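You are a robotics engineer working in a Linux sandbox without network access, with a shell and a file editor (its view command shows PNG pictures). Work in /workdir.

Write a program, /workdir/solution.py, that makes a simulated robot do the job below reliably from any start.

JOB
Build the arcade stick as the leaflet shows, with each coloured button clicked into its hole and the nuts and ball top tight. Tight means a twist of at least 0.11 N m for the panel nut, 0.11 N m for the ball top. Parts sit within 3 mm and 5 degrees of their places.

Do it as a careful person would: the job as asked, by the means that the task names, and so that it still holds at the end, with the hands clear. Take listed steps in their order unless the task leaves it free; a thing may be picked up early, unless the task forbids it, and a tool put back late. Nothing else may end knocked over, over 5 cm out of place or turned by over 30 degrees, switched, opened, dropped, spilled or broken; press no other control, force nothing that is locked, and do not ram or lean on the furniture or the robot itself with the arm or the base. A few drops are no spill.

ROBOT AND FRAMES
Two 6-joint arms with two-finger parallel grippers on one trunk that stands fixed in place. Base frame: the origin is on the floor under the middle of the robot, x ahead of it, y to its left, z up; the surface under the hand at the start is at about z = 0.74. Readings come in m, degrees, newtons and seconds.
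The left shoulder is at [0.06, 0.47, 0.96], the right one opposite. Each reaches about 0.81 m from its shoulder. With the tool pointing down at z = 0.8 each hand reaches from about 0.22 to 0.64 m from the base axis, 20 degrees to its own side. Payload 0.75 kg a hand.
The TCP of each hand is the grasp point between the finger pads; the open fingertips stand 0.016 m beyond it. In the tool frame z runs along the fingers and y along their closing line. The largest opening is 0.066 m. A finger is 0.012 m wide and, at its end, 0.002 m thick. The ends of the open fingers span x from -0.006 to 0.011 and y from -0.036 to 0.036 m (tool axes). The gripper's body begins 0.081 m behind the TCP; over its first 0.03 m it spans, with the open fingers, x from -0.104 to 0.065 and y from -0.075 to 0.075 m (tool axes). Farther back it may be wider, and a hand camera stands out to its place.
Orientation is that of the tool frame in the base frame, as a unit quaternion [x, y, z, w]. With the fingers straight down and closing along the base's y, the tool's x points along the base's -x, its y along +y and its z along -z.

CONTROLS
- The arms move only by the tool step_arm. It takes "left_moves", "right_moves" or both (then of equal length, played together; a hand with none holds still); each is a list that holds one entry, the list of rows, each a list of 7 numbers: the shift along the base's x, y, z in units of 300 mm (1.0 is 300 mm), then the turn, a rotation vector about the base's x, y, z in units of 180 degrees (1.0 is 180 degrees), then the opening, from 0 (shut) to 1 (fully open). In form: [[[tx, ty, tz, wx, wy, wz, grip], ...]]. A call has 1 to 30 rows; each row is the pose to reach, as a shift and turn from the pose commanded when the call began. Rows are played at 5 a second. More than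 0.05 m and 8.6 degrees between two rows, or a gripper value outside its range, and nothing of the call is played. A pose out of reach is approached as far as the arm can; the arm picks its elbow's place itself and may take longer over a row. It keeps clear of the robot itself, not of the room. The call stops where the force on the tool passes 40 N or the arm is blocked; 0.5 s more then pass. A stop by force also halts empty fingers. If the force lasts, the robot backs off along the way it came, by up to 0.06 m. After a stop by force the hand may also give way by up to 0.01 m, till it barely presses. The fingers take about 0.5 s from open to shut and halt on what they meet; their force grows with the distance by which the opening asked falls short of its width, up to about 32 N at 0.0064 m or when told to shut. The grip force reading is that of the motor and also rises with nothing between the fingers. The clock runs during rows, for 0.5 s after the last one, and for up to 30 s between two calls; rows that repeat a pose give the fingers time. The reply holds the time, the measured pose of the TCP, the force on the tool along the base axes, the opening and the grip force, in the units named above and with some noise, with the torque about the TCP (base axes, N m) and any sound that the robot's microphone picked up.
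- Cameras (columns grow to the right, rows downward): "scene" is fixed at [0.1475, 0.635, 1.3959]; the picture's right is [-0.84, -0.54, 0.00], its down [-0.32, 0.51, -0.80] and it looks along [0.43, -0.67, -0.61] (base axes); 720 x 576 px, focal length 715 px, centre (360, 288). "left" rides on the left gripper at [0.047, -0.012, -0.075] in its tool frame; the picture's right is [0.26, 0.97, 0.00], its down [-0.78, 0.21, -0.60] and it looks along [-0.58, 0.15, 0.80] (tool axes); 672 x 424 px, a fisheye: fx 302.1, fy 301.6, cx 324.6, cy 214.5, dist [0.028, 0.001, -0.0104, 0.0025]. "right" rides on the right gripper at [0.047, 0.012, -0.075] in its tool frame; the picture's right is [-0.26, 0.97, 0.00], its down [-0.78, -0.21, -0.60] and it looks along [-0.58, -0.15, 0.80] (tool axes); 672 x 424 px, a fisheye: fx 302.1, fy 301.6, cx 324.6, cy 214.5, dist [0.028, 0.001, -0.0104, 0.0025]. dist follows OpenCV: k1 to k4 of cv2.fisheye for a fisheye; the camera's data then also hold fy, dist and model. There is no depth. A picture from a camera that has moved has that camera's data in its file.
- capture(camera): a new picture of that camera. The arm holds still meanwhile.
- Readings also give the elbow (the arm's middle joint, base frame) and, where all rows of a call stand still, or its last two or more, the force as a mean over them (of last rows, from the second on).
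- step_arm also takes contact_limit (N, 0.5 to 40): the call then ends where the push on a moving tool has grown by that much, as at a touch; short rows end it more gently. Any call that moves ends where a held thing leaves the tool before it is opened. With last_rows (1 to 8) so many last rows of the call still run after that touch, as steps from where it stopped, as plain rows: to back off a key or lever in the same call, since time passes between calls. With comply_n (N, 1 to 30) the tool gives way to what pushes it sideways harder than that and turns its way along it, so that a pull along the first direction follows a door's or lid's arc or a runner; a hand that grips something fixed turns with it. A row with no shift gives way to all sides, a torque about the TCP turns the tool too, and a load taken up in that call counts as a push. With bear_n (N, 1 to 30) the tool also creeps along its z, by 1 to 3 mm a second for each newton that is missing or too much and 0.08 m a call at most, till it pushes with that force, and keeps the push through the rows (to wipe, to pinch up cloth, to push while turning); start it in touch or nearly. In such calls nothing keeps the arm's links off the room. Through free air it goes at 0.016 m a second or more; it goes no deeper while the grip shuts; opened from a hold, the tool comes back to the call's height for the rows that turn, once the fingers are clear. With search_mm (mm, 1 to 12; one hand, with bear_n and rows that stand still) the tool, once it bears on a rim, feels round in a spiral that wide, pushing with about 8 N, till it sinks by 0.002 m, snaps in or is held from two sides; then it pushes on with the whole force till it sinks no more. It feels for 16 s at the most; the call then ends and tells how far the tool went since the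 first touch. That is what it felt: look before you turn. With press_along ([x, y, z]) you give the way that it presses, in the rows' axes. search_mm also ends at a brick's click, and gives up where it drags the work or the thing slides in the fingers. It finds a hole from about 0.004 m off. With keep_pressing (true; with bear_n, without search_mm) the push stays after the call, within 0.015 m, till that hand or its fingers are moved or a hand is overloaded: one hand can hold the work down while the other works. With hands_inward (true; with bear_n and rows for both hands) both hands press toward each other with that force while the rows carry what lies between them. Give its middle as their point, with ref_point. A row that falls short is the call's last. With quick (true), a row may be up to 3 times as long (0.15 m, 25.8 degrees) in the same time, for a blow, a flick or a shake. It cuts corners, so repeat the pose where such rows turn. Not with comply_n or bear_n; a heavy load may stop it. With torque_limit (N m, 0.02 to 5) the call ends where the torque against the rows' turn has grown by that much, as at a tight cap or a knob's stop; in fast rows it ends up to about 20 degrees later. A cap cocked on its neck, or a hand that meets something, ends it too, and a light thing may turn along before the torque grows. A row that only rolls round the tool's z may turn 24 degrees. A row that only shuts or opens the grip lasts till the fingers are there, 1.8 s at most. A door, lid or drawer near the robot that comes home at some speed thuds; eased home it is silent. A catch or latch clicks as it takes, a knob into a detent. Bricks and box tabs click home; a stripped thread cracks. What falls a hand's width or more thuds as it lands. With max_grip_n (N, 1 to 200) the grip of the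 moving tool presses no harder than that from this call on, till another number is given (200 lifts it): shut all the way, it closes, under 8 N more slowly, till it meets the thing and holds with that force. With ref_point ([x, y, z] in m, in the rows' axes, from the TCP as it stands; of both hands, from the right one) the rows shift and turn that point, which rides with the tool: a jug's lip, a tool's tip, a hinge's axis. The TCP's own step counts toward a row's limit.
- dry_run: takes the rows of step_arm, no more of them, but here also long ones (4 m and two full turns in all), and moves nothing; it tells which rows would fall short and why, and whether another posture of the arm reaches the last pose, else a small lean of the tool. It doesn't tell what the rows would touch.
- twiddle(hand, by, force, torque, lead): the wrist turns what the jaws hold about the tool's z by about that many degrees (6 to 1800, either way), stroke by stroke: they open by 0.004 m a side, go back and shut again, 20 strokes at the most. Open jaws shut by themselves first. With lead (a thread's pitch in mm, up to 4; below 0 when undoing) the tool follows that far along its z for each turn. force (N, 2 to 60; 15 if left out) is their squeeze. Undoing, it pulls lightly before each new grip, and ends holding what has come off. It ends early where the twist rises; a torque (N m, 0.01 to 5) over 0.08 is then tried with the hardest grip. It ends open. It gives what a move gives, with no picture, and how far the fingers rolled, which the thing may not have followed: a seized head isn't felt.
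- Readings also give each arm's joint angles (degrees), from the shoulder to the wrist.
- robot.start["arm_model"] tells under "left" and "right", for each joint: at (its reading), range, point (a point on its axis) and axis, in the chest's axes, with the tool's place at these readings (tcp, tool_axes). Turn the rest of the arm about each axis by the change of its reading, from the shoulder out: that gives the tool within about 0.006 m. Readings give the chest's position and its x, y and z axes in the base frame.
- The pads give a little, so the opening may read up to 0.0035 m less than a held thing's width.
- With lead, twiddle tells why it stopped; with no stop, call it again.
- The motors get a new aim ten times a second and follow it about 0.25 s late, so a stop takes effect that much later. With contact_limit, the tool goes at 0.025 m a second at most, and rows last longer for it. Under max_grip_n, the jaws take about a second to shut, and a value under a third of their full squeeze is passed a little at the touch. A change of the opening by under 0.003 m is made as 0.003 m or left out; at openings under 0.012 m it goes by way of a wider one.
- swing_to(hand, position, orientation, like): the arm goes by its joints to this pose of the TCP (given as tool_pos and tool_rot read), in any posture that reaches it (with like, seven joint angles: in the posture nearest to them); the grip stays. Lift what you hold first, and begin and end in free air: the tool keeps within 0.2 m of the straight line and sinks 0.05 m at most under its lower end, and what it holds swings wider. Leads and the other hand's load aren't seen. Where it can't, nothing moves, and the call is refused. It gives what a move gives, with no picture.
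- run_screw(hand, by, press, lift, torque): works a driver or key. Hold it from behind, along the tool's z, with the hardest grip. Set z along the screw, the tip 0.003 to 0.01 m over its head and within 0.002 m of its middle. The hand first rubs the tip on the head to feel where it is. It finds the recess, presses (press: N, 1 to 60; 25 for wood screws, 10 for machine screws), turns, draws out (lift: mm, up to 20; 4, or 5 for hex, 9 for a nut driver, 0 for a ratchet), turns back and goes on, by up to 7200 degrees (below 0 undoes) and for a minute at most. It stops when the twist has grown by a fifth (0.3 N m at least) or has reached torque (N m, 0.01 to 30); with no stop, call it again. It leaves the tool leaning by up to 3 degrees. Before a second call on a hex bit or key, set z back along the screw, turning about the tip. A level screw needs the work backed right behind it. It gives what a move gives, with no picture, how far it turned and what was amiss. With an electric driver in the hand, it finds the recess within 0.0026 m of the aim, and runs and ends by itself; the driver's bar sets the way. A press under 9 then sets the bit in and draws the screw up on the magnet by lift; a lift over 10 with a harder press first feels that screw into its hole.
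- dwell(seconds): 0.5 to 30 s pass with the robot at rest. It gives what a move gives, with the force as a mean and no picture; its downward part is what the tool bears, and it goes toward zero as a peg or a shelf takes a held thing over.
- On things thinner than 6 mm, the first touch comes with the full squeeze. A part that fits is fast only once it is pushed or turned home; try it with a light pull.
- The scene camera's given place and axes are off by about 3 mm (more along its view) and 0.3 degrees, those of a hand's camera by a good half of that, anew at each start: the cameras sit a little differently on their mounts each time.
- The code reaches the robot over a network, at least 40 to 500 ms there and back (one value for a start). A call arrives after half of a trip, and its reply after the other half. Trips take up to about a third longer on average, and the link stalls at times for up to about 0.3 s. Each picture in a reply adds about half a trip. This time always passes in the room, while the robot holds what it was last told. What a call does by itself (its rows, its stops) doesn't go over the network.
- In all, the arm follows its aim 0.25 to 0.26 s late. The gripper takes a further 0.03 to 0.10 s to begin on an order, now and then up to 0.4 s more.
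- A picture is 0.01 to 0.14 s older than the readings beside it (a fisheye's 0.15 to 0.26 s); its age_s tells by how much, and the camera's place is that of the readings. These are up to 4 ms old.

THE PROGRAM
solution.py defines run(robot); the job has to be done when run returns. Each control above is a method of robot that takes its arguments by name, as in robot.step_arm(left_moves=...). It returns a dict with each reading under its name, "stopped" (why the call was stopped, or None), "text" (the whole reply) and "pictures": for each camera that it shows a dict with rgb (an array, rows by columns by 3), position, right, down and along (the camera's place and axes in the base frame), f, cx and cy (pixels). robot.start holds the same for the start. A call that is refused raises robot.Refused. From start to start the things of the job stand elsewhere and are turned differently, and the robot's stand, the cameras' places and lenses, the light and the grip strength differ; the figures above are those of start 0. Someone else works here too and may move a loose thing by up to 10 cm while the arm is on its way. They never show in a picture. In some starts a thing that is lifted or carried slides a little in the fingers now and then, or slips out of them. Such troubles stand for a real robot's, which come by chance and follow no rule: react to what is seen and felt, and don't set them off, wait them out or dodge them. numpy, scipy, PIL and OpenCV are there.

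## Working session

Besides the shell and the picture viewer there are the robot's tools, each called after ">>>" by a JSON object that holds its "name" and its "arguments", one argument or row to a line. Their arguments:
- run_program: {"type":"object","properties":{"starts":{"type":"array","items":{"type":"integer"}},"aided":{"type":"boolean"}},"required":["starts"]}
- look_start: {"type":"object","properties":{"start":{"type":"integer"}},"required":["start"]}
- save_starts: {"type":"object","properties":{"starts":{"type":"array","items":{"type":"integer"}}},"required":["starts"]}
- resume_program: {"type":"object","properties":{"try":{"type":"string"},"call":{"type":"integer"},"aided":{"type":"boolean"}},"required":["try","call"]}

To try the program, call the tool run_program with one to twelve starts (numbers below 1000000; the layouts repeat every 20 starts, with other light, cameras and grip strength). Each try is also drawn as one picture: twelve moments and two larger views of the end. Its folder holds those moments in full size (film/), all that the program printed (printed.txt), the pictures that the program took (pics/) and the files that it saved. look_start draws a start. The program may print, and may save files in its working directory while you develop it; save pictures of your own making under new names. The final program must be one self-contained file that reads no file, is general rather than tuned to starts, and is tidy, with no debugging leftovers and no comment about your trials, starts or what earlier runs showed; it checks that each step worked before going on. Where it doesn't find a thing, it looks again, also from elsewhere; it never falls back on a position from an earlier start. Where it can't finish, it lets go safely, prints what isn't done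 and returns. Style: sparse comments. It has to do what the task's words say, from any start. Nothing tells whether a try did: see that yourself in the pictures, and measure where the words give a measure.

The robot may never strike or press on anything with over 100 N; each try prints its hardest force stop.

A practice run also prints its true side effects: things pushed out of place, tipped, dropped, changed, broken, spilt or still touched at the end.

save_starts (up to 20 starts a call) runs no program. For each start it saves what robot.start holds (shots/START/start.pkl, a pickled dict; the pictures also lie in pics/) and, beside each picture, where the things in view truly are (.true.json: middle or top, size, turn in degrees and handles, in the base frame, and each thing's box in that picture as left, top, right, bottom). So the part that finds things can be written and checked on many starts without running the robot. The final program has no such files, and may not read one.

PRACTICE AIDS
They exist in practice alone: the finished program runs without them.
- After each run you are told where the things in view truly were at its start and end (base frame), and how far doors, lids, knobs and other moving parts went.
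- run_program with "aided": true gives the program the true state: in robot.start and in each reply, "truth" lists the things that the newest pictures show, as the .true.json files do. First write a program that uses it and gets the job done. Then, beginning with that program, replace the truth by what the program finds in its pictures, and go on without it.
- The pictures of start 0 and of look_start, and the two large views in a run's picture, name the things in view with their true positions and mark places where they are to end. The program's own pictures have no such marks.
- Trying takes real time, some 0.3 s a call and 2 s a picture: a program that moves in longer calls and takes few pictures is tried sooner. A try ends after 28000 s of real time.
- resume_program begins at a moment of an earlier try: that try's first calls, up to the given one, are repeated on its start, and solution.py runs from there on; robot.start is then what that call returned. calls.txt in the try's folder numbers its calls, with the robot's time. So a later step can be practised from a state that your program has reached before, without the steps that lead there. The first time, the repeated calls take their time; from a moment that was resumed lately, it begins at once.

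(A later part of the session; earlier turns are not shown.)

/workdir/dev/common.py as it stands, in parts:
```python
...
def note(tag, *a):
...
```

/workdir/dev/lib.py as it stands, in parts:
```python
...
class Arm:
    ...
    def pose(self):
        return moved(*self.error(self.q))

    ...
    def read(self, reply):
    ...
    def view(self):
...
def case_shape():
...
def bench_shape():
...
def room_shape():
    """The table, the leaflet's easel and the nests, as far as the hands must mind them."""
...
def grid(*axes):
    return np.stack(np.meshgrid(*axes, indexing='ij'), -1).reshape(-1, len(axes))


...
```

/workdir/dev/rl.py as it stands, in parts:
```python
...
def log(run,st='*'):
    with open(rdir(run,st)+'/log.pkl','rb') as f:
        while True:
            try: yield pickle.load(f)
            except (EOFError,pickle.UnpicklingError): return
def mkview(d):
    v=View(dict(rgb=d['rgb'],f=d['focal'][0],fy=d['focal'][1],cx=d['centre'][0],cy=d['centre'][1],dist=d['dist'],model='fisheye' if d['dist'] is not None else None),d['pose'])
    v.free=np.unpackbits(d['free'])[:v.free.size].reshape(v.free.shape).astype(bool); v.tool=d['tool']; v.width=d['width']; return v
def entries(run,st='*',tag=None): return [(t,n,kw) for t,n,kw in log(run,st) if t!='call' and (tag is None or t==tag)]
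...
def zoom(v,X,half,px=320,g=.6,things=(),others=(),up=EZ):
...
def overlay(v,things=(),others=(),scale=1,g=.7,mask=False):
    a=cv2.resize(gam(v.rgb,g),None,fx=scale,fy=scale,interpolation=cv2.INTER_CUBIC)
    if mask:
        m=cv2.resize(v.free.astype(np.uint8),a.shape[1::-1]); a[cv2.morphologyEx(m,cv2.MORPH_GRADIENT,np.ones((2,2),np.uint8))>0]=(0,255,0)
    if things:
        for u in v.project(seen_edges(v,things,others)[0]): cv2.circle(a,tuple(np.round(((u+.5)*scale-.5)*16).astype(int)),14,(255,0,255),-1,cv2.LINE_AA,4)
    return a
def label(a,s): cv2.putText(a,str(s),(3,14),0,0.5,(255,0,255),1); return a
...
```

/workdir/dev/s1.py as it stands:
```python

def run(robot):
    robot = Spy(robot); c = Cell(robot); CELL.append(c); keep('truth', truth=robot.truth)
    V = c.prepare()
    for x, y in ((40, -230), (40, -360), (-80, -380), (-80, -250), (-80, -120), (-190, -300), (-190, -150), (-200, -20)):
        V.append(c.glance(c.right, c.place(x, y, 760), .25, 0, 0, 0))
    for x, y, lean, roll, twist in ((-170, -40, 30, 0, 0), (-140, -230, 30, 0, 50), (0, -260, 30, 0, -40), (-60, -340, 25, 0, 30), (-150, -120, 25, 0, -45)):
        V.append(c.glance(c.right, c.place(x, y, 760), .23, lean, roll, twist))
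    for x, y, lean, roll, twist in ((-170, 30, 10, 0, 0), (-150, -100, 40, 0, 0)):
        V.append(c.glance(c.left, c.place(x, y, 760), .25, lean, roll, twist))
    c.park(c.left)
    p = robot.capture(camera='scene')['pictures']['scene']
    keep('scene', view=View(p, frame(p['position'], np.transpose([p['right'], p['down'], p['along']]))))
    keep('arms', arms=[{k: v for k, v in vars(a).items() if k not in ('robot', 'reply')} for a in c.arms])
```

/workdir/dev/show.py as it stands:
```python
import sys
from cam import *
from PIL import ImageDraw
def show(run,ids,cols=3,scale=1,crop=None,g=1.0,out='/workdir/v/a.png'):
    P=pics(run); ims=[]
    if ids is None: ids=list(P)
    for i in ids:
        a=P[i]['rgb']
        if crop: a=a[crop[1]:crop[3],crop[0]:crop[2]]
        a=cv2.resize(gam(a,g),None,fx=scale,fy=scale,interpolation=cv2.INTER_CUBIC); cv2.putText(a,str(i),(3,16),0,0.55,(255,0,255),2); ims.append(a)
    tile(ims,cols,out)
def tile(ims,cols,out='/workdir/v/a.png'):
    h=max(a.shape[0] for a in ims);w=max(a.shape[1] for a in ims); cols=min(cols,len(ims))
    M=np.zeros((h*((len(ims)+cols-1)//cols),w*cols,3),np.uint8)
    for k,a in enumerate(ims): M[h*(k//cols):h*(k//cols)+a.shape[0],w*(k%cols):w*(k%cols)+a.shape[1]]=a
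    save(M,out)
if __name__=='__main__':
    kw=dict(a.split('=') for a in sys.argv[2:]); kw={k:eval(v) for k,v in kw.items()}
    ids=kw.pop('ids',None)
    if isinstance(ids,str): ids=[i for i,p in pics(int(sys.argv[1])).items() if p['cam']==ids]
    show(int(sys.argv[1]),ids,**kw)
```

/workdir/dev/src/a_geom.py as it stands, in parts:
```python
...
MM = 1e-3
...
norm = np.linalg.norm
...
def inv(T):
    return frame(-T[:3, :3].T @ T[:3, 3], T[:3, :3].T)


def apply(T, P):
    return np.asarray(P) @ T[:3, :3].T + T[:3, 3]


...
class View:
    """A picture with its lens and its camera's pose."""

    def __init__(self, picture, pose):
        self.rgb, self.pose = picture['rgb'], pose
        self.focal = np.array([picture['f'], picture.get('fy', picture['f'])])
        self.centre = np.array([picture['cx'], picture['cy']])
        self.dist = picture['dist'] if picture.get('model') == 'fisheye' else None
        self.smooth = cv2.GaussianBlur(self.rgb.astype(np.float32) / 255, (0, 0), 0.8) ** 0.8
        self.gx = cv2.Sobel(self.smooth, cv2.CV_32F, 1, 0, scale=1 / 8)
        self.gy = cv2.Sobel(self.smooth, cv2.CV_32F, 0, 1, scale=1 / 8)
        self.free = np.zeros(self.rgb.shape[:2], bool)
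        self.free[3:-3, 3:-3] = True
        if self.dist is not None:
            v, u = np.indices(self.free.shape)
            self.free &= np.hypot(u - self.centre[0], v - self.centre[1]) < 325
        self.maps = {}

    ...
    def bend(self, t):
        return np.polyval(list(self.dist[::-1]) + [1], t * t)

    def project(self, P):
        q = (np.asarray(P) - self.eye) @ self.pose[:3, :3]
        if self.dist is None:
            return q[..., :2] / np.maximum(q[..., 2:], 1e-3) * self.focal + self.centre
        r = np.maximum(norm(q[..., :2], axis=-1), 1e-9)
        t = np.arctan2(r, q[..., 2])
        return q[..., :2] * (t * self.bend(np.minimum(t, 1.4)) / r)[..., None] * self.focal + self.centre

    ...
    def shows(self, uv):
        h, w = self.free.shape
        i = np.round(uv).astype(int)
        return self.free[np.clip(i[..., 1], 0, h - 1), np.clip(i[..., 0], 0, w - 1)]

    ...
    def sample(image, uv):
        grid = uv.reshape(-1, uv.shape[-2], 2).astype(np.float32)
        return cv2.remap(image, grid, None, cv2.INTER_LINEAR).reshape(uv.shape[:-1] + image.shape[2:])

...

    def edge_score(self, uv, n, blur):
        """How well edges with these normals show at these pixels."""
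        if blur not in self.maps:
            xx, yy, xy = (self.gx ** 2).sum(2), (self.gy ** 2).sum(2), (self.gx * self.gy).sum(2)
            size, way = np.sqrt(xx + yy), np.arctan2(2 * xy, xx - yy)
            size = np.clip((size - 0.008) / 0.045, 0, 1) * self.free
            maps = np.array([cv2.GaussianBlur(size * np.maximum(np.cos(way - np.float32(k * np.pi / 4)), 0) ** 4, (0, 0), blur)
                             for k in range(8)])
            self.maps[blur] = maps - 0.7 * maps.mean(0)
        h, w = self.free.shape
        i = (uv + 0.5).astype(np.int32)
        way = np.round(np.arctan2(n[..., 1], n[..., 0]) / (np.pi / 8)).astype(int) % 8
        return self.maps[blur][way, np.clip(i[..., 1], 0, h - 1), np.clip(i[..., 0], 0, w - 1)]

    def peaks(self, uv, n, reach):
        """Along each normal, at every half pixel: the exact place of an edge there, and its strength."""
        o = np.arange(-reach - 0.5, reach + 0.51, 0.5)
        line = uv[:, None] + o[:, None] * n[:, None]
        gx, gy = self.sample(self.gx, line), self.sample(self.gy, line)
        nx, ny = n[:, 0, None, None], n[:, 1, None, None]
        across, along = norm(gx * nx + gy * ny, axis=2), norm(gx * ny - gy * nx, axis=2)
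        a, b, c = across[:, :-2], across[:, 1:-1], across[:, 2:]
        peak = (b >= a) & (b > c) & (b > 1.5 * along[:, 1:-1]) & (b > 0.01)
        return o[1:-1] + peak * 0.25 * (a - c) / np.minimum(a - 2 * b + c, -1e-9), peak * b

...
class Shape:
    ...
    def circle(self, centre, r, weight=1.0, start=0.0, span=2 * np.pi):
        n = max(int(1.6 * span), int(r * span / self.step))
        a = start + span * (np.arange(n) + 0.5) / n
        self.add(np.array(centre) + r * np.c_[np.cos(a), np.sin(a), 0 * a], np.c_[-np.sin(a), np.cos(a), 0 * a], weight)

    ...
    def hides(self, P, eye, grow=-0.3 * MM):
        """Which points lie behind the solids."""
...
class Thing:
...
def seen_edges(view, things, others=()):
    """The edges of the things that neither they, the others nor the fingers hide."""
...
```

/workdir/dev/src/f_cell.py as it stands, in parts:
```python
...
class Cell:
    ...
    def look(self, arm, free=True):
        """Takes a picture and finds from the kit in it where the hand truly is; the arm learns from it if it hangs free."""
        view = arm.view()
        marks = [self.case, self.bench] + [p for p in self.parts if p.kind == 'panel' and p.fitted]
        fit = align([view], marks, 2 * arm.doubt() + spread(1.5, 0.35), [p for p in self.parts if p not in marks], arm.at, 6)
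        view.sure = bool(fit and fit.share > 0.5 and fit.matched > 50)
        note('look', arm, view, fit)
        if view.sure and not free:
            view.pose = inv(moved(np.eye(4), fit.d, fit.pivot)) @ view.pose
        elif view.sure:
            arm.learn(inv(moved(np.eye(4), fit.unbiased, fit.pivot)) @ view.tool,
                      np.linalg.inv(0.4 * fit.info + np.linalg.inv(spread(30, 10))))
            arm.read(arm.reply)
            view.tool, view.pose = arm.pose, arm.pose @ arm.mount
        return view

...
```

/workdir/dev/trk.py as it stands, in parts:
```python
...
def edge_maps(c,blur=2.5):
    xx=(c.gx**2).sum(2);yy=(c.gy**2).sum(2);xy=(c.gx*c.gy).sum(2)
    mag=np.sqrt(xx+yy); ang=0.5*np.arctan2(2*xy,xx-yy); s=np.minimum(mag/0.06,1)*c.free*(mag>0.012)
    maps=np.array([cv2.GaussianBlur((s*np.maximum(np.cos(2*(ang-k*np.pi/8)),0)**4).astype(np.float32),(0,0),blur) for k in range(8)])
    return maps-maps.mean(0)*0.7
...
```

>>> {"name": "run_program", "arguments": {
  "starts": [40,41,42,43,45,46,47,48,49,50],
  "aided": true
}}

```text
start 40: the program ran to its end; ended at 233 s after 99 calls; force stops 0; side effects: none; picture: runs/030_start40/film.png
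truly, at the start (base frame, m): encoder board middle [0.45, 0.08, 0.766], turned -90.0 degrees; joystick unit middle [0.371, -0.024, 0.789], turned 121.0 degrees; top panel middle [0.565, 0.228, 0.765], turned 0.0 degrees; shaft sleeve middle [0.662, -0.243, 0.768], turned -132.0 degrees; dust washer middle [0.433, -0.175, 0.761], turned -90.0 degrees; panel nut middle [0.444, -0.274, 0.756], turned 51.0 degrees; panel nut middle [0.499, -0.39, 0.746], turned -75.0 degrees; panel nut middle [0.505, -0.195, 0.756], turned 139.0 degrees; panel nut middle [0.494, -0.296, 0.756], turned 81.0 degrees; blue arcade button middle [0.663, -0.3, 0.765], turned -90.0 degrees; red arcade button middle [0.559, -0.246, 0.765], turned -90.0 degrees; yellow arcade button middle [0.427, -0.321, 0.765], turned 91.0 degrees; white arcade button middle [0.559, -0.191, 0.765], turned -56.0 degrees; white arcade button middle [0.452, -0.394, 0.755], turned -95.0 degrees; yellow arcade button middle [0.611, -0.192, 0.765], turned -90.0 degrees; blue arcade button middle [0.672, -0.377, 0.755], turned -144.0 degrees
truly, at the end (base frame, m): encoder board middle [0.45, 0.08, 0.766], turned -90.0 degrees; joystick unit middle [0.371, -0.024, 0.789], turned 121.0 degrees; top panel middle [0.565, 0.228, 0.765], turned 0.0 degrees; shaft sleeve middle [0.662, -0.243, 0.768], turned -132.0 degrees; dust washer middle [0.433, -0.175, 0.761], turned -90.0 degrees; panel nut middle [0.444, -0.274, 0.756], turned 51.0 degrees; panel nut middle [0.499, -0.39, 0.746], turned -75.0 degrees; panel nut middle [0.505, -0.195, 0.756], turned 139.0 degrees; panel nut middle [0.494, -0.296, 0.756], turned 81.0 degrees; blue arcade button middle [0.663, -0.3, 0.765], turned -90.0 degrees; red arcade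 button middle [0.559, -0.246, 0.765], turned -90.0 degrees; yellow arcade button middle [0.427, -0.321, 0.765], turned 91.0 degrees; white arcade button middle [0.559, -0.191, 0.765], turned -56.0 degrees; white arcade button middle [0.452, -0.394, 0.755], turned -95.0 degrees; yellow arcade button middle [0.611, -0.192, 0.765], turned -90.0 degrees; blue arcade button middle [0.672, -0.377, 0.755], turned -144.0 degrees

start 41: the program ran to its end; ended at 251 s after 99 calls; force stops 0; side effects: none; picture: runs/030_start41/film.png
truly, at the start (base frame, m): encoder board middle [0.4, 0.08, 0.766], turned -90.0 degrees; joystick unit middle [0.369, -0.037, 0.794], turned 10.0 degrees; top panel middle [0.515, 0.228, 0.765], turned 0.0 degrees; shaft sleeve middle [0.407, -0.323, 0.768], turned -37.0 degrees; dust washer middle [0.383, -0.175, 0.761], turned -90.0 degrees; panel nut middle [0.428, -0.168, 0.756], turned 21.0 degrees; panel nut middle [0.559, -0.377, 0.746], turned -47.0 degrees; panel nut middle [0.405, -0.39, 0.746], turned -38.0 degrees; panel nut middle [0.433, -0.216, 0.756], turned 8.0 degrees; blue arcade button middle [0.61, -0.357, 0.755], turned 94.0 degrees; red arcade button middle [0.461, -0.297, 0.765], turned -62.0 degrees; yellow arcade button middle [0.495, -0.379, 0.755], turned 1.0 degrees; white arcade button middle [0.613, -0.246, 0.765], turned -90.0 degrees; white arcade button middle [0.509, -0.192, 0.765], turned -90.0 degrees; yellow arcade button middle [0.561, -0.192, 0.765], turned -90.0 degrees; blue arcade button middle [0.613, -0.192, 0.765], turned -90.0 degrees
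truly, at the end (base frame, m): encoder board middle [0.4, 0.08, 0.766], turned -90.0 degrees; joystick unit middle [0.369, -0.037, 0.794], turned 10.0 degrees; top panel middle [0.515, 0.228, 0.765], turned 0.0 degrees; shaft sleeve middle [0.407, -0.323, 0.768], turned -37.0 degrees; dust washer middle [0.383, -0.175, 0.761], turned -90.0 degrees; panel nut middle [0.428, -0.168, 0.756], turned 21.0 degrees; panel nut middle [0.559, -0.377, 0.746], turned -47.0 degrees; panel nut middle [0.405, -0.39, 0.746], turned -38.0 degrees; panel nut middle [0.433, -0.216, 0.756], turned 8.0 degrees; blue arcade button middle [0.61, -0.357, 0.755], turned 94.0 degrees; red arcade button middle [0.461, -0.297, 0.765], turned -62.0 degrees; yellow arcade button middle [0.495, -0.379, 0.755], turned 1.0 degrees; white arcade button middle [0.613, -0.246, 0.765], turned -90.0 degrees; white arcade button middle [0.509, -0.192, 0.765], turned -90.0 degrees; yellow arcade button middle [0.561, -0.192, 0.765], turned -90.0 degrees; blue arcade button middle [0.613, -0.192, 0.765], turned -90.0 degrees

start 42: the program ran to its end; ended at 251 s after 101 calls; force stops 0; side effects: none; picture: runs/030_start42/film.png
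truly, at the start (base frame, m): encoder board middle [0.35, 0.08, 0.766], turned -90.0 degrees; joystick unit middle [0.306, -0.05, 0.794], turned 67.0 degrees; top panel middle [0.465, 0.228, 0.765], turned 0.0 degrees; shaft sleeve middle [0.504, -0.152, 0.768], turned -178.0 degrees; dust washer middle [0.333, -0.175, 0.761], turned -90.0 degrees; panel nut middle [0.385, -0.175, 0.756], turned 0.0 degrees; panel nut middle [0.397, -0.241, 0.756], turned -33.0 degrees; panel nut middle [0.439, -0.336, 0.756], turned -9.0 degrees; panel nut middle [0.394, -0.303, 0.756], turned -156.0 degrees; blue arcade button middle [0.554, -0.368, 0.755], turned -128.0 degrees; red arcade button middle [0.497, -0.358, 0.755], turned -70.0 degrees; yellow arcade button middle [0.511, -0.246, 0.765], turned -90.0 degrees; white arcade button middle [0.563, -0.246, 0.765], turned -90.0 degrees; white arcade button middle [0.459, -0.192, 0.765], turned -90.0 degrees; yellow arcade button middle [0.511, -0.192, 0.765], turned -90.0 degrees; blue arcade button middle [0.563, -0.192, 0.765], turned -90.0 degrees
truly, at the end (base frame, m): encoder board middle [0.35, 0.08, 0.766], turned -90.0 degrees; joystick unit middle [0.306, -0.05, 0.794], turned 67.0 degrees; top panel middle [0.465, 0.228, 0.765], turned 0.0 degrees; shaft sleeve middle [0.504, -0.152, 0.768], turned -178.0 degrees; dust washer middle [0.333, -0.175, 0.761], turned -90.0 degrees; panel nut middle [0.385, -0.175, 0.756], turned 0.0 degrees; panel nut middle [0.397, -0.241, 0.756], turned -33.0 degrees; panel nut middle [0.439, -0.336, 0.756], turned -9.0 degrees; panel nut middle [0.394, -0.303, 0.756], turned -156.0 degrees; blue arcade button middle [0.554, -0.368, 0.755], turned -128.0 degrees; red arcade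 button middle [0.497, -0.358, 0.755], turned -70.0 degrees; yellow arcade button middle [0.511, -0.246, 0.765], turned -90.0 degrees; white arcade button middle [0.563, -0.246, 0.765], turned -90.0 degrees; white arcade button middle [0.459, -0.192, 0.765], turned -90.0 degrees; yellow arcade button middle [0.511, -0.192, 0.765], turned -90.0 degrees; blue arcade button middle [0.563, -0.192, 0.765], turned -90.0 degrees

start 43: the simulator could not run this start; take another

start 45: the simulator could not run this start; take another

start 46: the program ran to its end; ended at 230 s after 100 calls; force stops 0; side effects: none; picture: runs/030_start46/film.png
truly, at the start (base frame, m): encoder board middle [0.35, 0.08, 0.766], turned -90.0 degrees; joystick unit middle [0.3, -0.044, 0.794], turned -152.0 degrees; top panel middle [0.465, 0.228, 0.765], turned 0.0 degrees; shaft sleeve middle [0.514, -0.392, 0.758], turned -78.0 degrees; dust washer middle [0.333, -0.175, 0.761], turned -90.0 degrees; panel nut middle [0.379, -0.126, 0.756], turned -66.0 degrees; panel nut middle [0.569, -0.389, 0.746], turned 5.0 degrees; panel nut middle [0.413, -0.232, 0.756], turned -173.0 degrees; panel nut middle [0.397, -0.365, 0.746], turned 71.0 degrees; blue arcade button middle [0.563, -0.3, 0.765], turned -90.0 degrees; red arcade button middle [0.447, -0.389, 0.755], turned -137.0 degrees; yellow arcade button middle [0.511, -0.246, 0.765], turned -90.0 degrees; white arcade button middle [0.402, -0.283, 0.765], turned -131.0 degrees; white arcade button middle [0.459, -0.192, 0.765], turned -90.0 degrees; yellow arcade button middle [0.346, -0.37, 0.755], turned 108.0 degrees; blue arcade button middle [0.563, -0.192, 0.765], turned -90.0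 degrees
truly, at the end (base frame, m): encoder board middle [0.35, 0.08, 0.766], turned -90.0 degrees; joystick unit middle [0.3, -0.044, 0.794], turned -152.0 degrees; top panel middle [0.465, 0.228, 0.765], turned 0.0 degrees; shaft sleeve middle [0.514, -0.392, 0.758], turned -78.0 degrees; dust washer middle [0.333, -0.175, 0.761], turned -90.0 degrees; panel nut middle [0.379, -0.126, 0.756], turned -66.0 degrees; panel nut middle [0.569, -0.389, 0.746], turned 5.0 degrees; panel nut middle [0.413, -0.232, 0.756], turned -173.0 degrees; panel nut middle [0.397, -0.365, 0.746], turned 71.0 degrees; blue arcade button middle [0.563, -0.3, 0.765], turned -90.0 degrees; red arcade button middle [0.447, -0.389, 0.755], turned -137.0 degrees; yellow arcade button middle [0.511, -0.246, 0.765], turned -90.0 degrees; white arcade button middle [0.402, -0.283, 0.765], turned -131.0 degrees; white arcade button middle [0.459, -0.192, 0.765], turned -90.0 degrees; yellow arcade button middle [0.346, -0.37, 0.755], turned 108.0 degrees; blue arcade button middle [0.563, -0.192, 0.765], turned -90.0 degrees

start 47: the program ran to its end; ended at 256 s after 101 calls; force stops 0; side effects: none; picture: runs/030_start47/film.png
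truly, at the start (base frame, m): encoder board middle [0.3, 0.08, 0.766], turned -90.0 degrees; joystick unit middle [0.259, -0.077, 0.794], turned -45.0 degrees; top panel middle [0.415, 0.228, 0.765], turned 0.0 degrees; shaft sleeve middle [0.38, -0.149, 0.768], turned 173.0 degrees; dust washer middle [0.283, -0.175, 0.761], turned -90.0 degrees; panel nut middle [0.347, -0.156, 0.756], turned -90.0 degrees; panel nut middle [0.498, -0.347, 0.752], turned 23.0 degrees; panel nut middle [0.333, -0.106, 0.756], turned -118.0 degrees; panel nut middle [0.316, -0.31, 0.756], turned -53.0 degrees; blue arcade button middle [0.377, -0.353, 0.757], turned -4.0 degrees; red arcade button middle [0.409, -0.246, 0.765], turned -90.0 degrees; yellow arcade button middle [0.461, -0.246, 0.765], turned -90.0 degrees; white arcade button middle [0.513, -0.246, 0.765], turned -90.0 degrees; white arcade button middle [0.409, -0.192, 0.765], turned -90.0 degrees; yellow arcade button middle [0.461, -0.192, 0.765], turned -90.0 degrees; blue arcade button middle [0.315, -0.24, 0.765], turned -125.0 degrees
truly, at the end (base frame, m): encoder board middle [0.3, 0.08, 0.766], turned -90.0 degrees; joystick unit middle [0.259, -0.077, 0.794], turned -45.0 degrees; top panel middle [0.415, 0.228, 0.765], turned 0.0 degrees; shaft sleeve middle [0.38, -0.149, 0.768], turned 173.0 degrees; dust washer middle [0.283, -0.175, 0.761], turned -90.0 degrees; panel nut middle [0.347, -0.156, 0.756], turned -90.0 degrees; panel nut middle [0.498, -0.347, 0.752], turned 23.0 degrees; panel nut middle [0.333, -0.106, 0.756], turned -118.0 degrees; panel nut middle [0.316, -0.31, 0.756], turned -53.0 degrees; blue arcade button middle [0.377, -0.353, 0.757], turned -4.0 degrees; red arcade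 button middle [0.409, -0.246, 0.765], turned -90.0 degrees; yellow arcade button middle [0.461, -0.246, 0.765], turned -90.0 degrees; white arcade button middle [0.513, -0.246, 0.765], turned -90.0 degrees; white arcade button middle [0.409, -0.192, 0.765], turned -90.0 degrees; blue arcade button middle [0.315, -0.24, 0.765], turned -125.0 degrees; red arcade button middle [0.446, -0.37, 0.755], turned -26.0 degrees

start 48: the program did not end by itself; ended at 151 s after 80 calls; force stops 0; side effects: none; picture: runs/030_start48/film.png
truly, at the start (base frame, m): encoder board middle [0.45, 0.08, 0.766], turned -90.0 degrees; joystick unit middle [0.37, -0.031, 0.789], turned -67.0 degrees; top panel middle [0.565, 0.228, 0.765], turned 0.0 degrees; shaft sleeve middle [0.482, -0.245, 0.768], turned 88.0 degrees; dust washer middle [0.433, -0.175, 0.761], turned -90.0 degrees; panel nut middle [0.434, -0.331, 0.756], turned -49.0 degrees; panel nut middle [0.517, -0.269, 0.756], turned 16.0 degrees; panel nut middle [0.554, -0.348, 0.751], turned -154.0 degrees; panel nut middle [0.484, -0.122, 0.756], turned 42.0 degrees; blue arcade button middle [0.663, -0.3, 0.765], turned -90.0 degrees; red arcade button middle [0.621, -0.36, 0.755], turned -101.0 degrees; yellow arcade button middle [0.611, -0.246, 0.765], turned -90.0 degrees; white arcade button middle [0.663, -0.246, 0.765], turned -90.0 degrees; white arcade button middle [0.427, -0.229, 0.765], turned -22.0 degrees; yellow arcade button middle [0.611, -0.192, 0.765], turned -90.0 degrees; blue arcade button middle [0.452, -0.394, 0.755], turned -67.0 degrees
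truly, at the end (base frame, m): encoder board middle [0.45, 0.08, 0.766], turned -90.0 degrees; joystick unit middle [0.37, -0.031, 0.789], turned -67.0 degrees; top panel middle [0.565, 0.228, 0.765], turned 0.0 degrees; shaft sleeve middle [0.482, -0.245, 0.768], turned 88.0 degrees; dust washer middle [0.433, -0.175, 0.761], turned -90.0 degrees; panel nut middle [0.434, -0.331, 0.756], turned -49.0 degrees; panel nut middle [0.517, -0.269, 0.756], turned 16.0 degrees; panel nut middle [0.554, -0.348, 0.751], turned -154.0 degrees; panel nut middle [0.484, -0.122, 0.756], turned 42.0 degrees; blue arcade button middle [0.663, -0.3, 0.765], turned -90.0 degrees; red arcade button middle [0.621, -0.36, 0.755], turned -101.0 degrees; yellow arcade button middle [0.611, -0.246, 0.765], turned -90.0 degrees; white arcade button middle [0.663, -0.246, 0.765], turned -90.0 degrees; white arcade button middle [0.427, -0.229, 0.765], turned -22.0 degrees; yellow arcade button middle [0.611, -0.192, 0.765], turned -90.0 degrees; blue arcade button middle [0.452, -0.394, 0.755], turned -67.0 degrees

start 49: the program ran to its end; ended at 276 s after 102 calls; force stops 0; side effects: none; picture: runs/030_start49/film.png
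truly, at the start (base frame, m): encoder board middle [0.35, 0.03, 0.766], turned -90.0 degrees; joystick unit middle [0.336, -0.108, 0.794], turned -15.0 degrees; top panel middle [0.465, 0.178, 0.765], turned 0.0 degrees; shaft sleeve middle [0.567, -0.209, 0.768], turned -28.0 degrees; dust washer middle [0.333, -0.225, 0.761], turned -90.0 degrees; panel nut middle [0.398, -0.254, 0.756], turned 179.0 degrees; panel nut middle [0.558, -0.432, 0.746], turned 36.0 degrees; panel nut middle [0.445, -0.428, 0.746], turned -45.0 degrees; panel nut middle [0.397, -0.365, 0.756], turned -90.0 degrees; blue arcade button middle [0.563, -0.35, 0.765], turned -90.0 degrees; red arcade button middle [0.459, -0.296, 0.765], turned -90.0 degrees; yellow arcade button middle [0.511, -0.296, 0.765], turned -90.0 degrees; white arcade button middle [0.563, -0.296, 0.765], turned -90.0 degrees; white arcade button middle [0.406, -0.3, 0.765], turned 92.0 degrees; yellow arcade button middle [0.361, -0.425, 0.755], turned 8.0 degrees; blue arcade button middle [0.503, -0.425, 0.755], turned -137.0 degrees
truly, at the end (base frame, m): encoder board middle [0.35, 0.03, 0.766], turned -90.0 degrees; joystick unit middle [0.355, -0.131, 0.794], turned -12.0 degrees; top panel middle [0.465, 0.178, 0.765], turned 0.0 degrees; shaft sleeve middle [0.567, -0.209, 0.768], turned -28.0 degrees; dust washer middle [0.333, -0.225, 0.761], turned -90.0 degrees; panel nut middle [0.398, -0.254, 0.756], turned 179.0 degrees; panel nut middle [0.558, -0.432, 0.746], turned 36.0 degrees; panel nut middle [0.445, -0.428, 0.746], turned -45.0 degrees; panel nut middle [0.397, -0.365, 0.756], turned -90.0 degrees; blue arcade button middle [0.563, -0.35, 0.765], turned -90.0 degrees; red arcade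 button middle [0.459, -0.296, 0.765], turned -90.0 degrees; yellow arcade button middle [0.511, -0.296, 0.765], turned -90.0 degrees; white arcade button middle [0.563, -0.296, 0.765], turned -90.0 degrees; white arcade button middle [0.406, -0.3, 0.765], turned 92.0 degrees; yellow arcade button middle [0.361, -0.425, 0.755], turned 8.0 degrees; blue arcade button middle [0.503, -0.425, 0.755], turned -137.0 degrees

start 50: the program ran to its end; ended at 262 s after 100 calls; force stops 0; side effects: none; picture: runs/030_start50/film.png
truly, at the start (base frame, m): encoder board middle [0.3, 0.08, 0.766], turned -90.0 degrees; joystick unit middle [0.305, -0.076, 0.794], turned 6.0 degrees; top panel middle [0.415, 0.228, 0.765], turned 0.0 degrees; shaft sleeve middle [0.403, -0.154, 0.768], turned 120.0 degrees; dust washer middle [0.283, -0.175, 0.761], turned -90.0 degrees; panel nut middle [0.331, -0.158, 0.756], turned 9.0 degrees; panel nut middle [0.347, -0.209, 0.756], turned -90.0 degrees; panel nut middle [0.311, -0.331, 0.756], turned 171.0 degrees; panel nut middle [0.282, -0.394, 0.746], turned 13.0 degrees; blue arcade button middle [0.369, -0.367, 0.755], turned 136.0 degrees; red arcade button middle [0.409, -0.246, 0.765], turned -90.0 degrees; yellow arcade button middle [0.433, -0.389, 0.755], turned 26.0 degrees; white arcade button middle [0.353, -0.261, 0.765], turned 118.0 degrees; white arcade button middle [0.409, -0.192, 0.765], turned -90.0 degrees; yellow arcade button middle [0.461, -0.192, 0.765], turned -90.0 degrees; blue arcade button middle [0.513, -0.192, 0.765], turned -90.0 degrees
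truly, at the end (base frame, m): encoder board middle [0.3, 0.08, 0.766], turned -90.0 degrees; joystick unit middle [0.305, -0.076, 0.794], turned 6.0 degrees; top panel middle [0.415, 0.228, 0.765], turned 0.0 degrees; shaft sleeve middle [0.403, -0.154, 0.768], turned 120.0 degrees; dust washer middle [0.283, -0.175, 0.761], turned -90.0 degrees; panel nut middle [0.331, -0.158, 0.756], turned 9.0 degrees; panel nut middle [0.347, -0.209, 0.756], turned -90.0 degrees; panel nut middle [0.311, -0.331, 0.756], turned 171.0 degrees; panel nut middle [0.282, -0.394, 0.746], turned 13.0 degrees; blue arcade button middle [0.369, -0.367, 0.755], turned 136.0 degrees; red arcade button middle [0.409, -0.246, 0.765], turned -90.0 degrees; yellow arcade button middle [0.433, -0.389, 0.755], turned 26.0 degrees; white arcade button middle [0.353, -0.261, 0.765], turned 118.0 degrees; white arcade button middle [0.409, -0.192, 0.765], turned -90.0 degrees; yellow arcade button middle [0.461, -0.192, 0.765], turned -90.0 degrees; blue arcade button middle [0.513, -0.192, 0.765], turned -90.0 degrees
```

```bash
cd /workdir/dev; grep -c BAD ../runs/03*/out.txt; cat > t50.py <<'E'
from rl import *
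import sys
E=entries(int(sys.argv[1]),sys.argv[2],tag='look')
ims=[label(overlay(mkview(E[k][2]['view']),g=1),k) for k in eval(sys.argv[3])]
tile(ims,2)
E
python3 t50.py 29 44 "(10,12,13,16,18,19)"
```

```text
../runs/030_start40/out.txt:1
../runs/030_start41/out.txt:1
../runs/030_start42/out.txt:0
../runs/030_start43/out.txt:0
../runs/030_start45/out.txt:0
../runs/030_start46/out.txt:0
../runs/030_start47/out.txt:0
../runs/030_start48/out.txt:0
../runs/030_start49/out.txt:0
../runs/030_start50/out.txt:0
```

View /workdir/v/a.png

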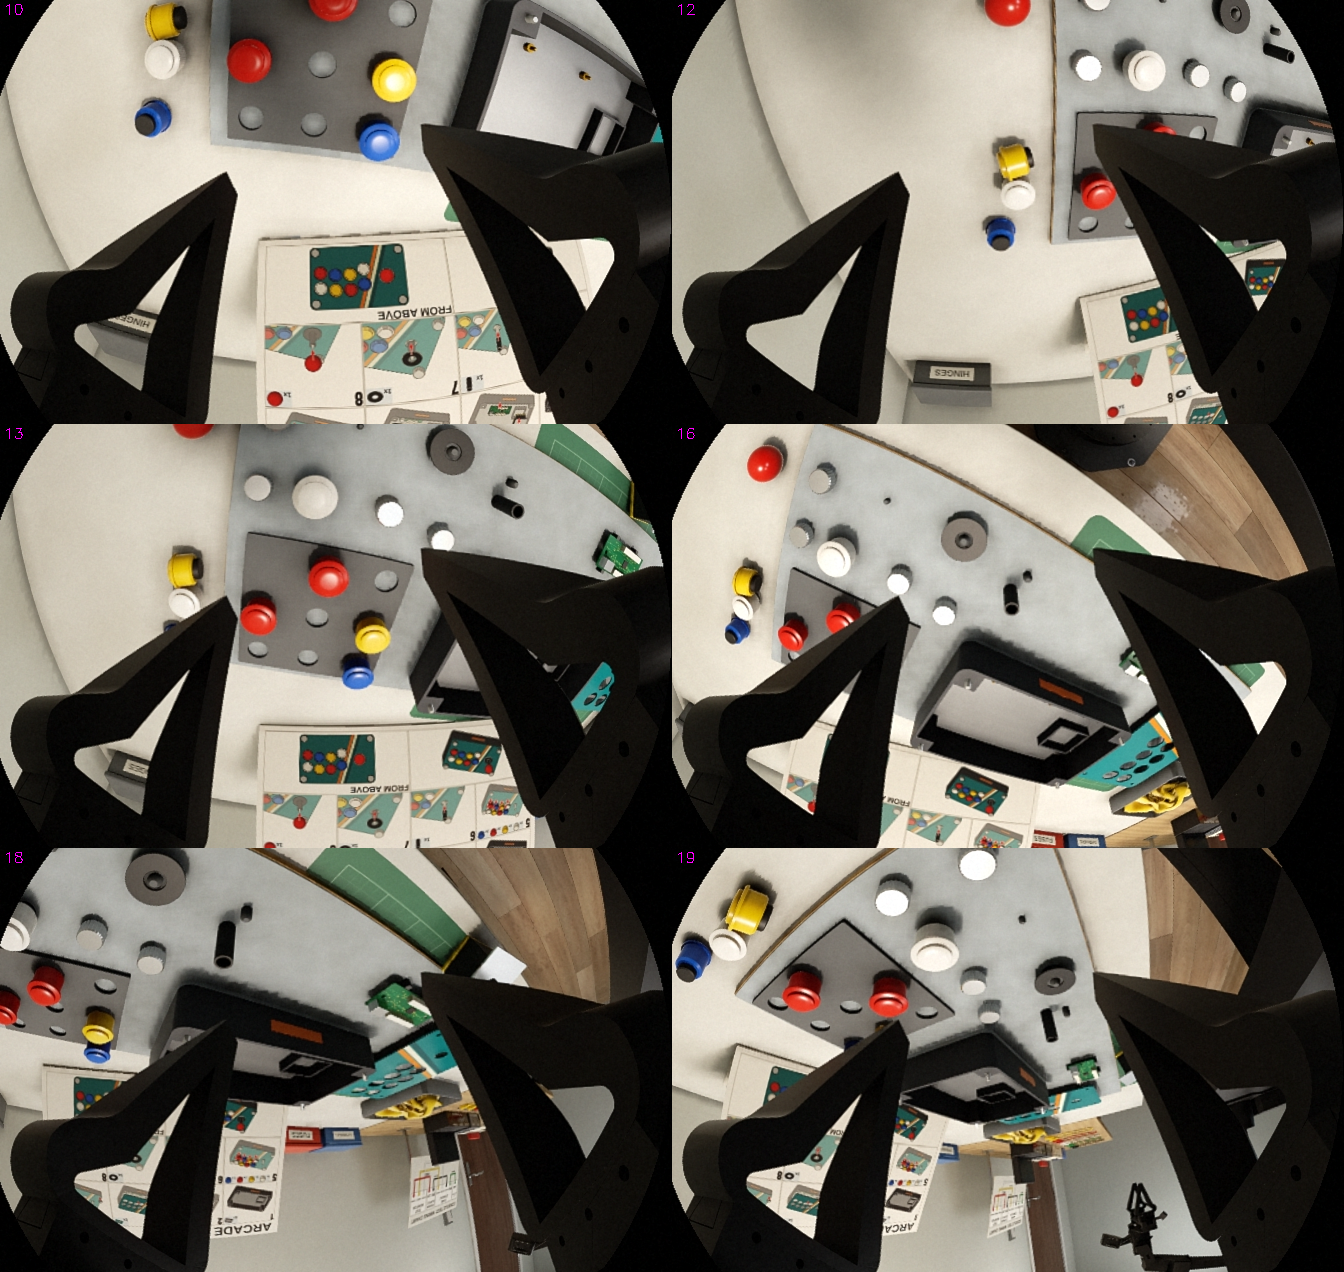

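```bash
cd /workdir; free -m; cat /sys/fs/cgroup/memory.max /sys/fs/cgroup/memory.peak /sys/fs/cgroup/memory.events 2>/dev/null; df -h /workdir | tail -1; du -sh runs; for s in 43 45 48; do echo $s; ls runs/030_start$s; tail -n 3 runs/030_start$s/printed.txt; tail -n 1 runs/030_start$s/out.txt | cut -c1-100; done; grep BAD runs/030*/out.txt | cut -c1-170
```

```text
               total        used        free      shared  buff/cache   available
Mem:            3984         349        3496          13         360        3635
Swap:              0           0           0
/dev/vda        252G  3.4G   78G   5% /
1.9G	runs
43
log.pkl
out.txt
pics
printed.txt
solution.py
67 look right [-202.28 -304.8   929.84] innov [ 0.13 -0.97 -0.73  0.07  0.07  0.02] n 330 sh 0.68 sd
45
log.pkl
out.txt
pics
printed.txt
solution.py
61 look right [ -99.22 -254.79  923.42] innov [ 1.89 -0.82  1.03  0.08  0.53  0.2 ] n 293 sh 0.55 sd
48
calls.txt
film
film.png
log.pkl
out.txt
pics
printed.txt
solution.py
77 look right [-225.63  -99.87  885.11] innov [-2.13  1.09  0.45  0.05  0.03  0.26] n 420 sh 0.58 sd
runs/030_start40/out.txt:61 look right [ -96.85 -251.32  923.74] innov [ 1.96 -0.03  0.48  0.11  0.34  0.3 ] n 271 sh 0.48 sd [0.59 0.79 0.75] BAD
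runs/030_start41/out.txt:61 look right [ -95.32 -253.05  927.6 ] innov [ 2.3   1.13 -0.65  0.25  0.05  0.18] n 289 sh 0.49 sd [0.56 0.77 0.64] BAD
```

```bash
dmesg 2>/dev/null | grep -i -E "oom|killed" | tail -3; cd /workdir; rm -rf runs/00[1-8]*/pics runs/0{10,11,12,13,14}*/pics; cd dev; python3 - <<'E'
p='src/a_geom.py'; s=open(p).read()
def sub(a,b):
    global s
    assert s.count(a)>=1,a
    s=s.replace(a,b)
sub('''        self.smooth = cv2.GaussianBlur(self.rgb.astype(np.float32) / 255, (0, 0), 0.8) ** 0.8
        self.gx = cv2.Sobel(self.smooth, cv2.CV_32F, 1, 0, scale=1 / 8)
        self.gy = cv2.Sobel(self.smooth, cv2.CV_32F, 0, 1, scale=1 / 8)
''','''        smooth = cv2.GaussianBlur(self.rgb.astype(np.float32) / 255, (0, 0), 0.8) ** 0.8
        self.slopes = [cv2.Sobel(smooth, cv2.CV_32F, k, 1 - k, scale=self.GAIN / 8).astype(np.int16) for k in (1, 0)]
''')
sub('''    """A picture with its lens and its camera's pose."""
''','''    """A picture with its lens and its camera's pose."""

    GAIN = 30000
''')
sub('''        return np.polyval(list(self.dist[::-1]) + [1], t * t)
''','''        (k1, k2, k3, k4), s = self.dist, t * t
        return 1 + s * (k1 + s * (k2 + s * (k3 + s * k4)))
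''')
sub("r = np.maximum(norm(q[..., :2], axis=-1), 1e-9)","r = np.sqrt(q[..., 0] ** 2 + q[..., 1] ** 2 + 1e-18)")
a=s.index("    def edge_score"); b=s.index("    def peaks")
s=s[:a]+'''    def edge_maps(self, blur):
        """For eight directions, how much edge there is around each pixel; at half the size for a wide blur."""
        if blur not in self.maps:
            gx, gy = (g.astype(np.float32) / self.GAIN for g in self.slopes)
            xx, yy, xy = (np.einsum('ijk,ijk->ij', a, b) for a, b in ((gx, gx), (gy, gy), (gx, gy)))
            size, way = np.clip((np.sqrt(xx + yy) - 0.008) / 0.045, 0, 1) * self.free, np.arctan2(2 * xy, xx - yy)
            maps = [size * np.square(np.square(np.maximum(np.cos(way - np.float32(k * np.pi / 4)), 0))) for k in range(8)]
            if blur >= 2:
                maps = [cv2.resize(m, None, fx=0.5, fy=0.5, interpolation=cv2.INTER_AREA) for m in maps]
            maps = np.array([cv2.GaussianBlur(m, (0, 0), blur / 2 if blur >= 2 else blur) for m in maps])
            self.maps[blur] = (maps - 0.7 * maps.mean(0)).astype(np.float16)
        return self.maps[blur]

    def edge_score(self, uv, n, blur):
        """How well edges with these normals show at these pixels."""
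        maps = self.edge_maps(blur)
        i = (uv + 0.5).astype(np.int32) >> int(blur >= 2)
        way = np.round(np.arctan2(n[..., 1], n[..., 0]) / (np.pi / 8)).astype(int) % 8
        return maps[way, np.clip(i[..., 1], 0, maps.shape[1] - 1), np.clip(i[..., 0], 0, maps.shape[2] - 1)].astype(np.float32)

'''+s[b:]
sub("gx, gy = self.sample(self.gx, line), self.sample(self.gy, line)","gx, gy = (self.sample(g, line) / self.GAIN for g in self.slopes)")
open(p,'w').write(s)
p='src/f_cell.py'; s=open(p).read()
sub("        note('look', arm, view, fit)\n","        view.maps.clear()\n        note('look', arm, view, fit)\n")
open(p,'w').write(s)
E
./mk.sh common.py s1.py; cat > sv.py <<'E'
from rl import *
NAMES = {'joystick': 'joystick', 'board': 'board', 'top panel': 'panel', 'nut': 'nut', 'button': 'button', 'sleeve': 'sleeve', 'washer': 'washer', 'ball': 'ball'}
def survey(run,st,pick=None):
    L=list(log(run,st)); looks=[kw for t,n,kw in L if t=='look']; kit=looks[0]['kit']
    V=[mkview(kw['view']) for k,kw in enumerate(looks) if pick is None or k in pick]
    T0=[kw['truth'] for t,n,kw in L if t=='truth'][0]; b=[t for t in T0 if t['name']=='top panel'][0]['centre']; o=np.array([b[0]+.035,b[1]-.238,0])
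    truth=[]
    for T in [kw['reply'].get('truth') or [] for t,n,kw in L if t=='call'][::-1]+[T0]:
        for t in T:
            k=[v for n,v in NAMES.items() if n in t['name']]
            if not k: continue
            c=(np.array(t['centre'])-o)*1e3
            if all(u['kind']!=k[0] or (norm(u['c']-c)>8 and k[0] in('nut','button')) for u in truth): truth.append(dict(kind=k[0],colour=t['name'].split()[0],c=c,tilt=t['tilt'],yaw=t['yaw']))
    return V,kit,truth
def fixed(kit): return [Thing('fixed',s,kit) for s in (case_shape(),bench_shape(),room_shape())]
E
cat > t54.py <<'E'
from sv import *
import time
ims=[]
for run,st in ((29,44),(30,47),(30,41)):
    V,kit,truth=survey(run,st); F=fixed(kit); print(len(V),len(truth))
    xs,ys=np.arange(-310,121,3),np.arange(-480,361,3)
    t=time.time()
    G=apply(kit,grid(xs,ys,[760])*MM); A=[]
    for v in V:
        gx,gy=(g.astype(np.float32)/v.GAIN for g in v.slopes); e=np.clip((np.sqrt((gx**2+gy**2).sum(2))-.012)/.04,0,1)
        m=v.free.astype(np.uint8)
        for u in v.project(seen_edges(v,F[:2])[0]): cv2.circle(m,tuple(np.round(u).astype(int)),4,0,-1)
        e=cv2.GaussianBlur(e*m,(0,0),7)
        uv=v.project(G); ok=v.shows(uv)&~F[0].shape.hides(apply(inv(kit),G),apply(inv(kit),v.eye))&(norm(G-v.eye,axis=1)<.4)
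        A.append(np.where(ok,v.sample(e,uv.reshape(len(xs),len(ys),2)).ravel(),np.nan))
    A=np.array(A); n=np.isfinite(A).sum(0); q=np.exp(np.nansum(np.log(A+.01),0)/np.maximum(n,1))*(n>1); print(time.time()-t)
    im=np.dstack([np.clip(q/.4,0,1)*255]*3).reshape(len(xs),len(ys),3).astype(np.uint8); im2=np.dstack([np.clip(n/12,0,1)*255]*3).reshape(len(xs),len(ys),3).astype(np.uint8)
    im,im2=(cv2.resize(a,None,fx=2.4,fy=2.4) for a in (im,im2))
    for u in truth: cv2.circle(im,(int((u['c'][1]-ys[0])/3*2.4),int((u['c'][0]-xs[0])/3*2.4)),2,(255,0,0),-1)
    ims+=[im,im2]
tile(ims,2)
E
python3 t54.py
```

```text
25 16
2.3352792263031006
25 16
2.209428071975708
25 17
2.245461940765381
```

View /workdir/v/a.png

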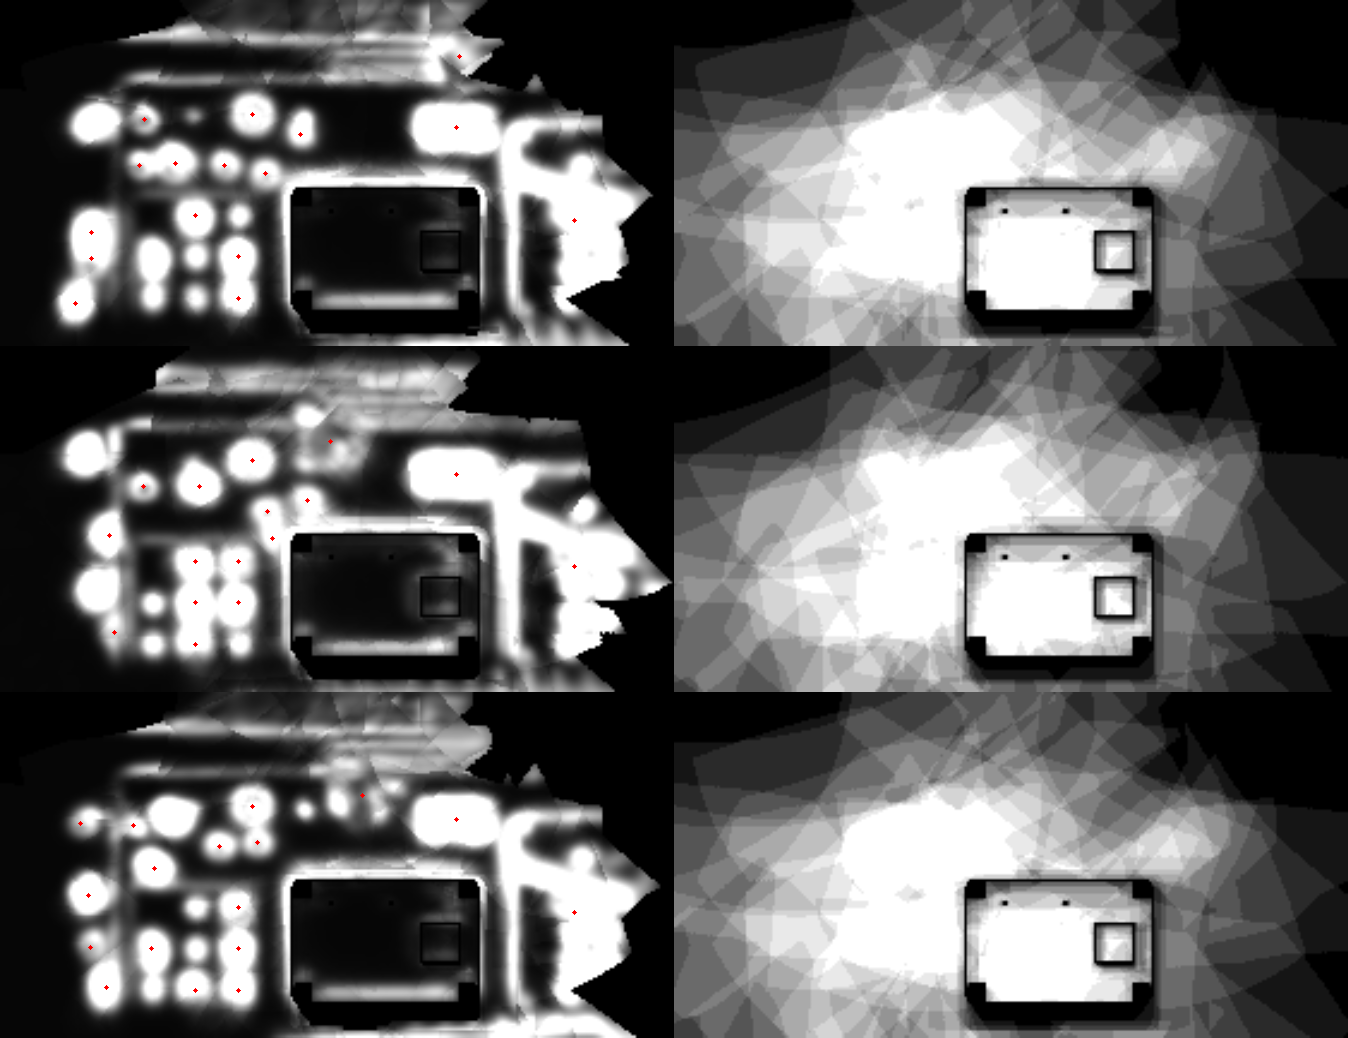

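```bash
cd /workdir/dev; cat > t55.py <<'E'
from sv import *
ims=[]
for run,st in ((29,44),(30,47),(30,41),(30,40),(30,50)):
    V,kit,truth=survey(run,st,(2,6,7,14,15,16,17,18,19,22,23,24)); c=apply(kit,[u for u in truth if u['kind']=='joystick'][0]['c']*MM)
    ok=[(np.mean(v.shows(v.project(c+grid(*[[-.03,0,.03]]*3))))/norm(c-v.eye)**.3,k) for k,v in enumerate(V)]
    for s,k in sorted(ok)[::-1][:6]: ims.append(label(zoom(V[k],c,.07,210,g=.8),f'{st} {k}'))
tile(ims,6)
E
python3 t55.py
```

```text
(no output)
```

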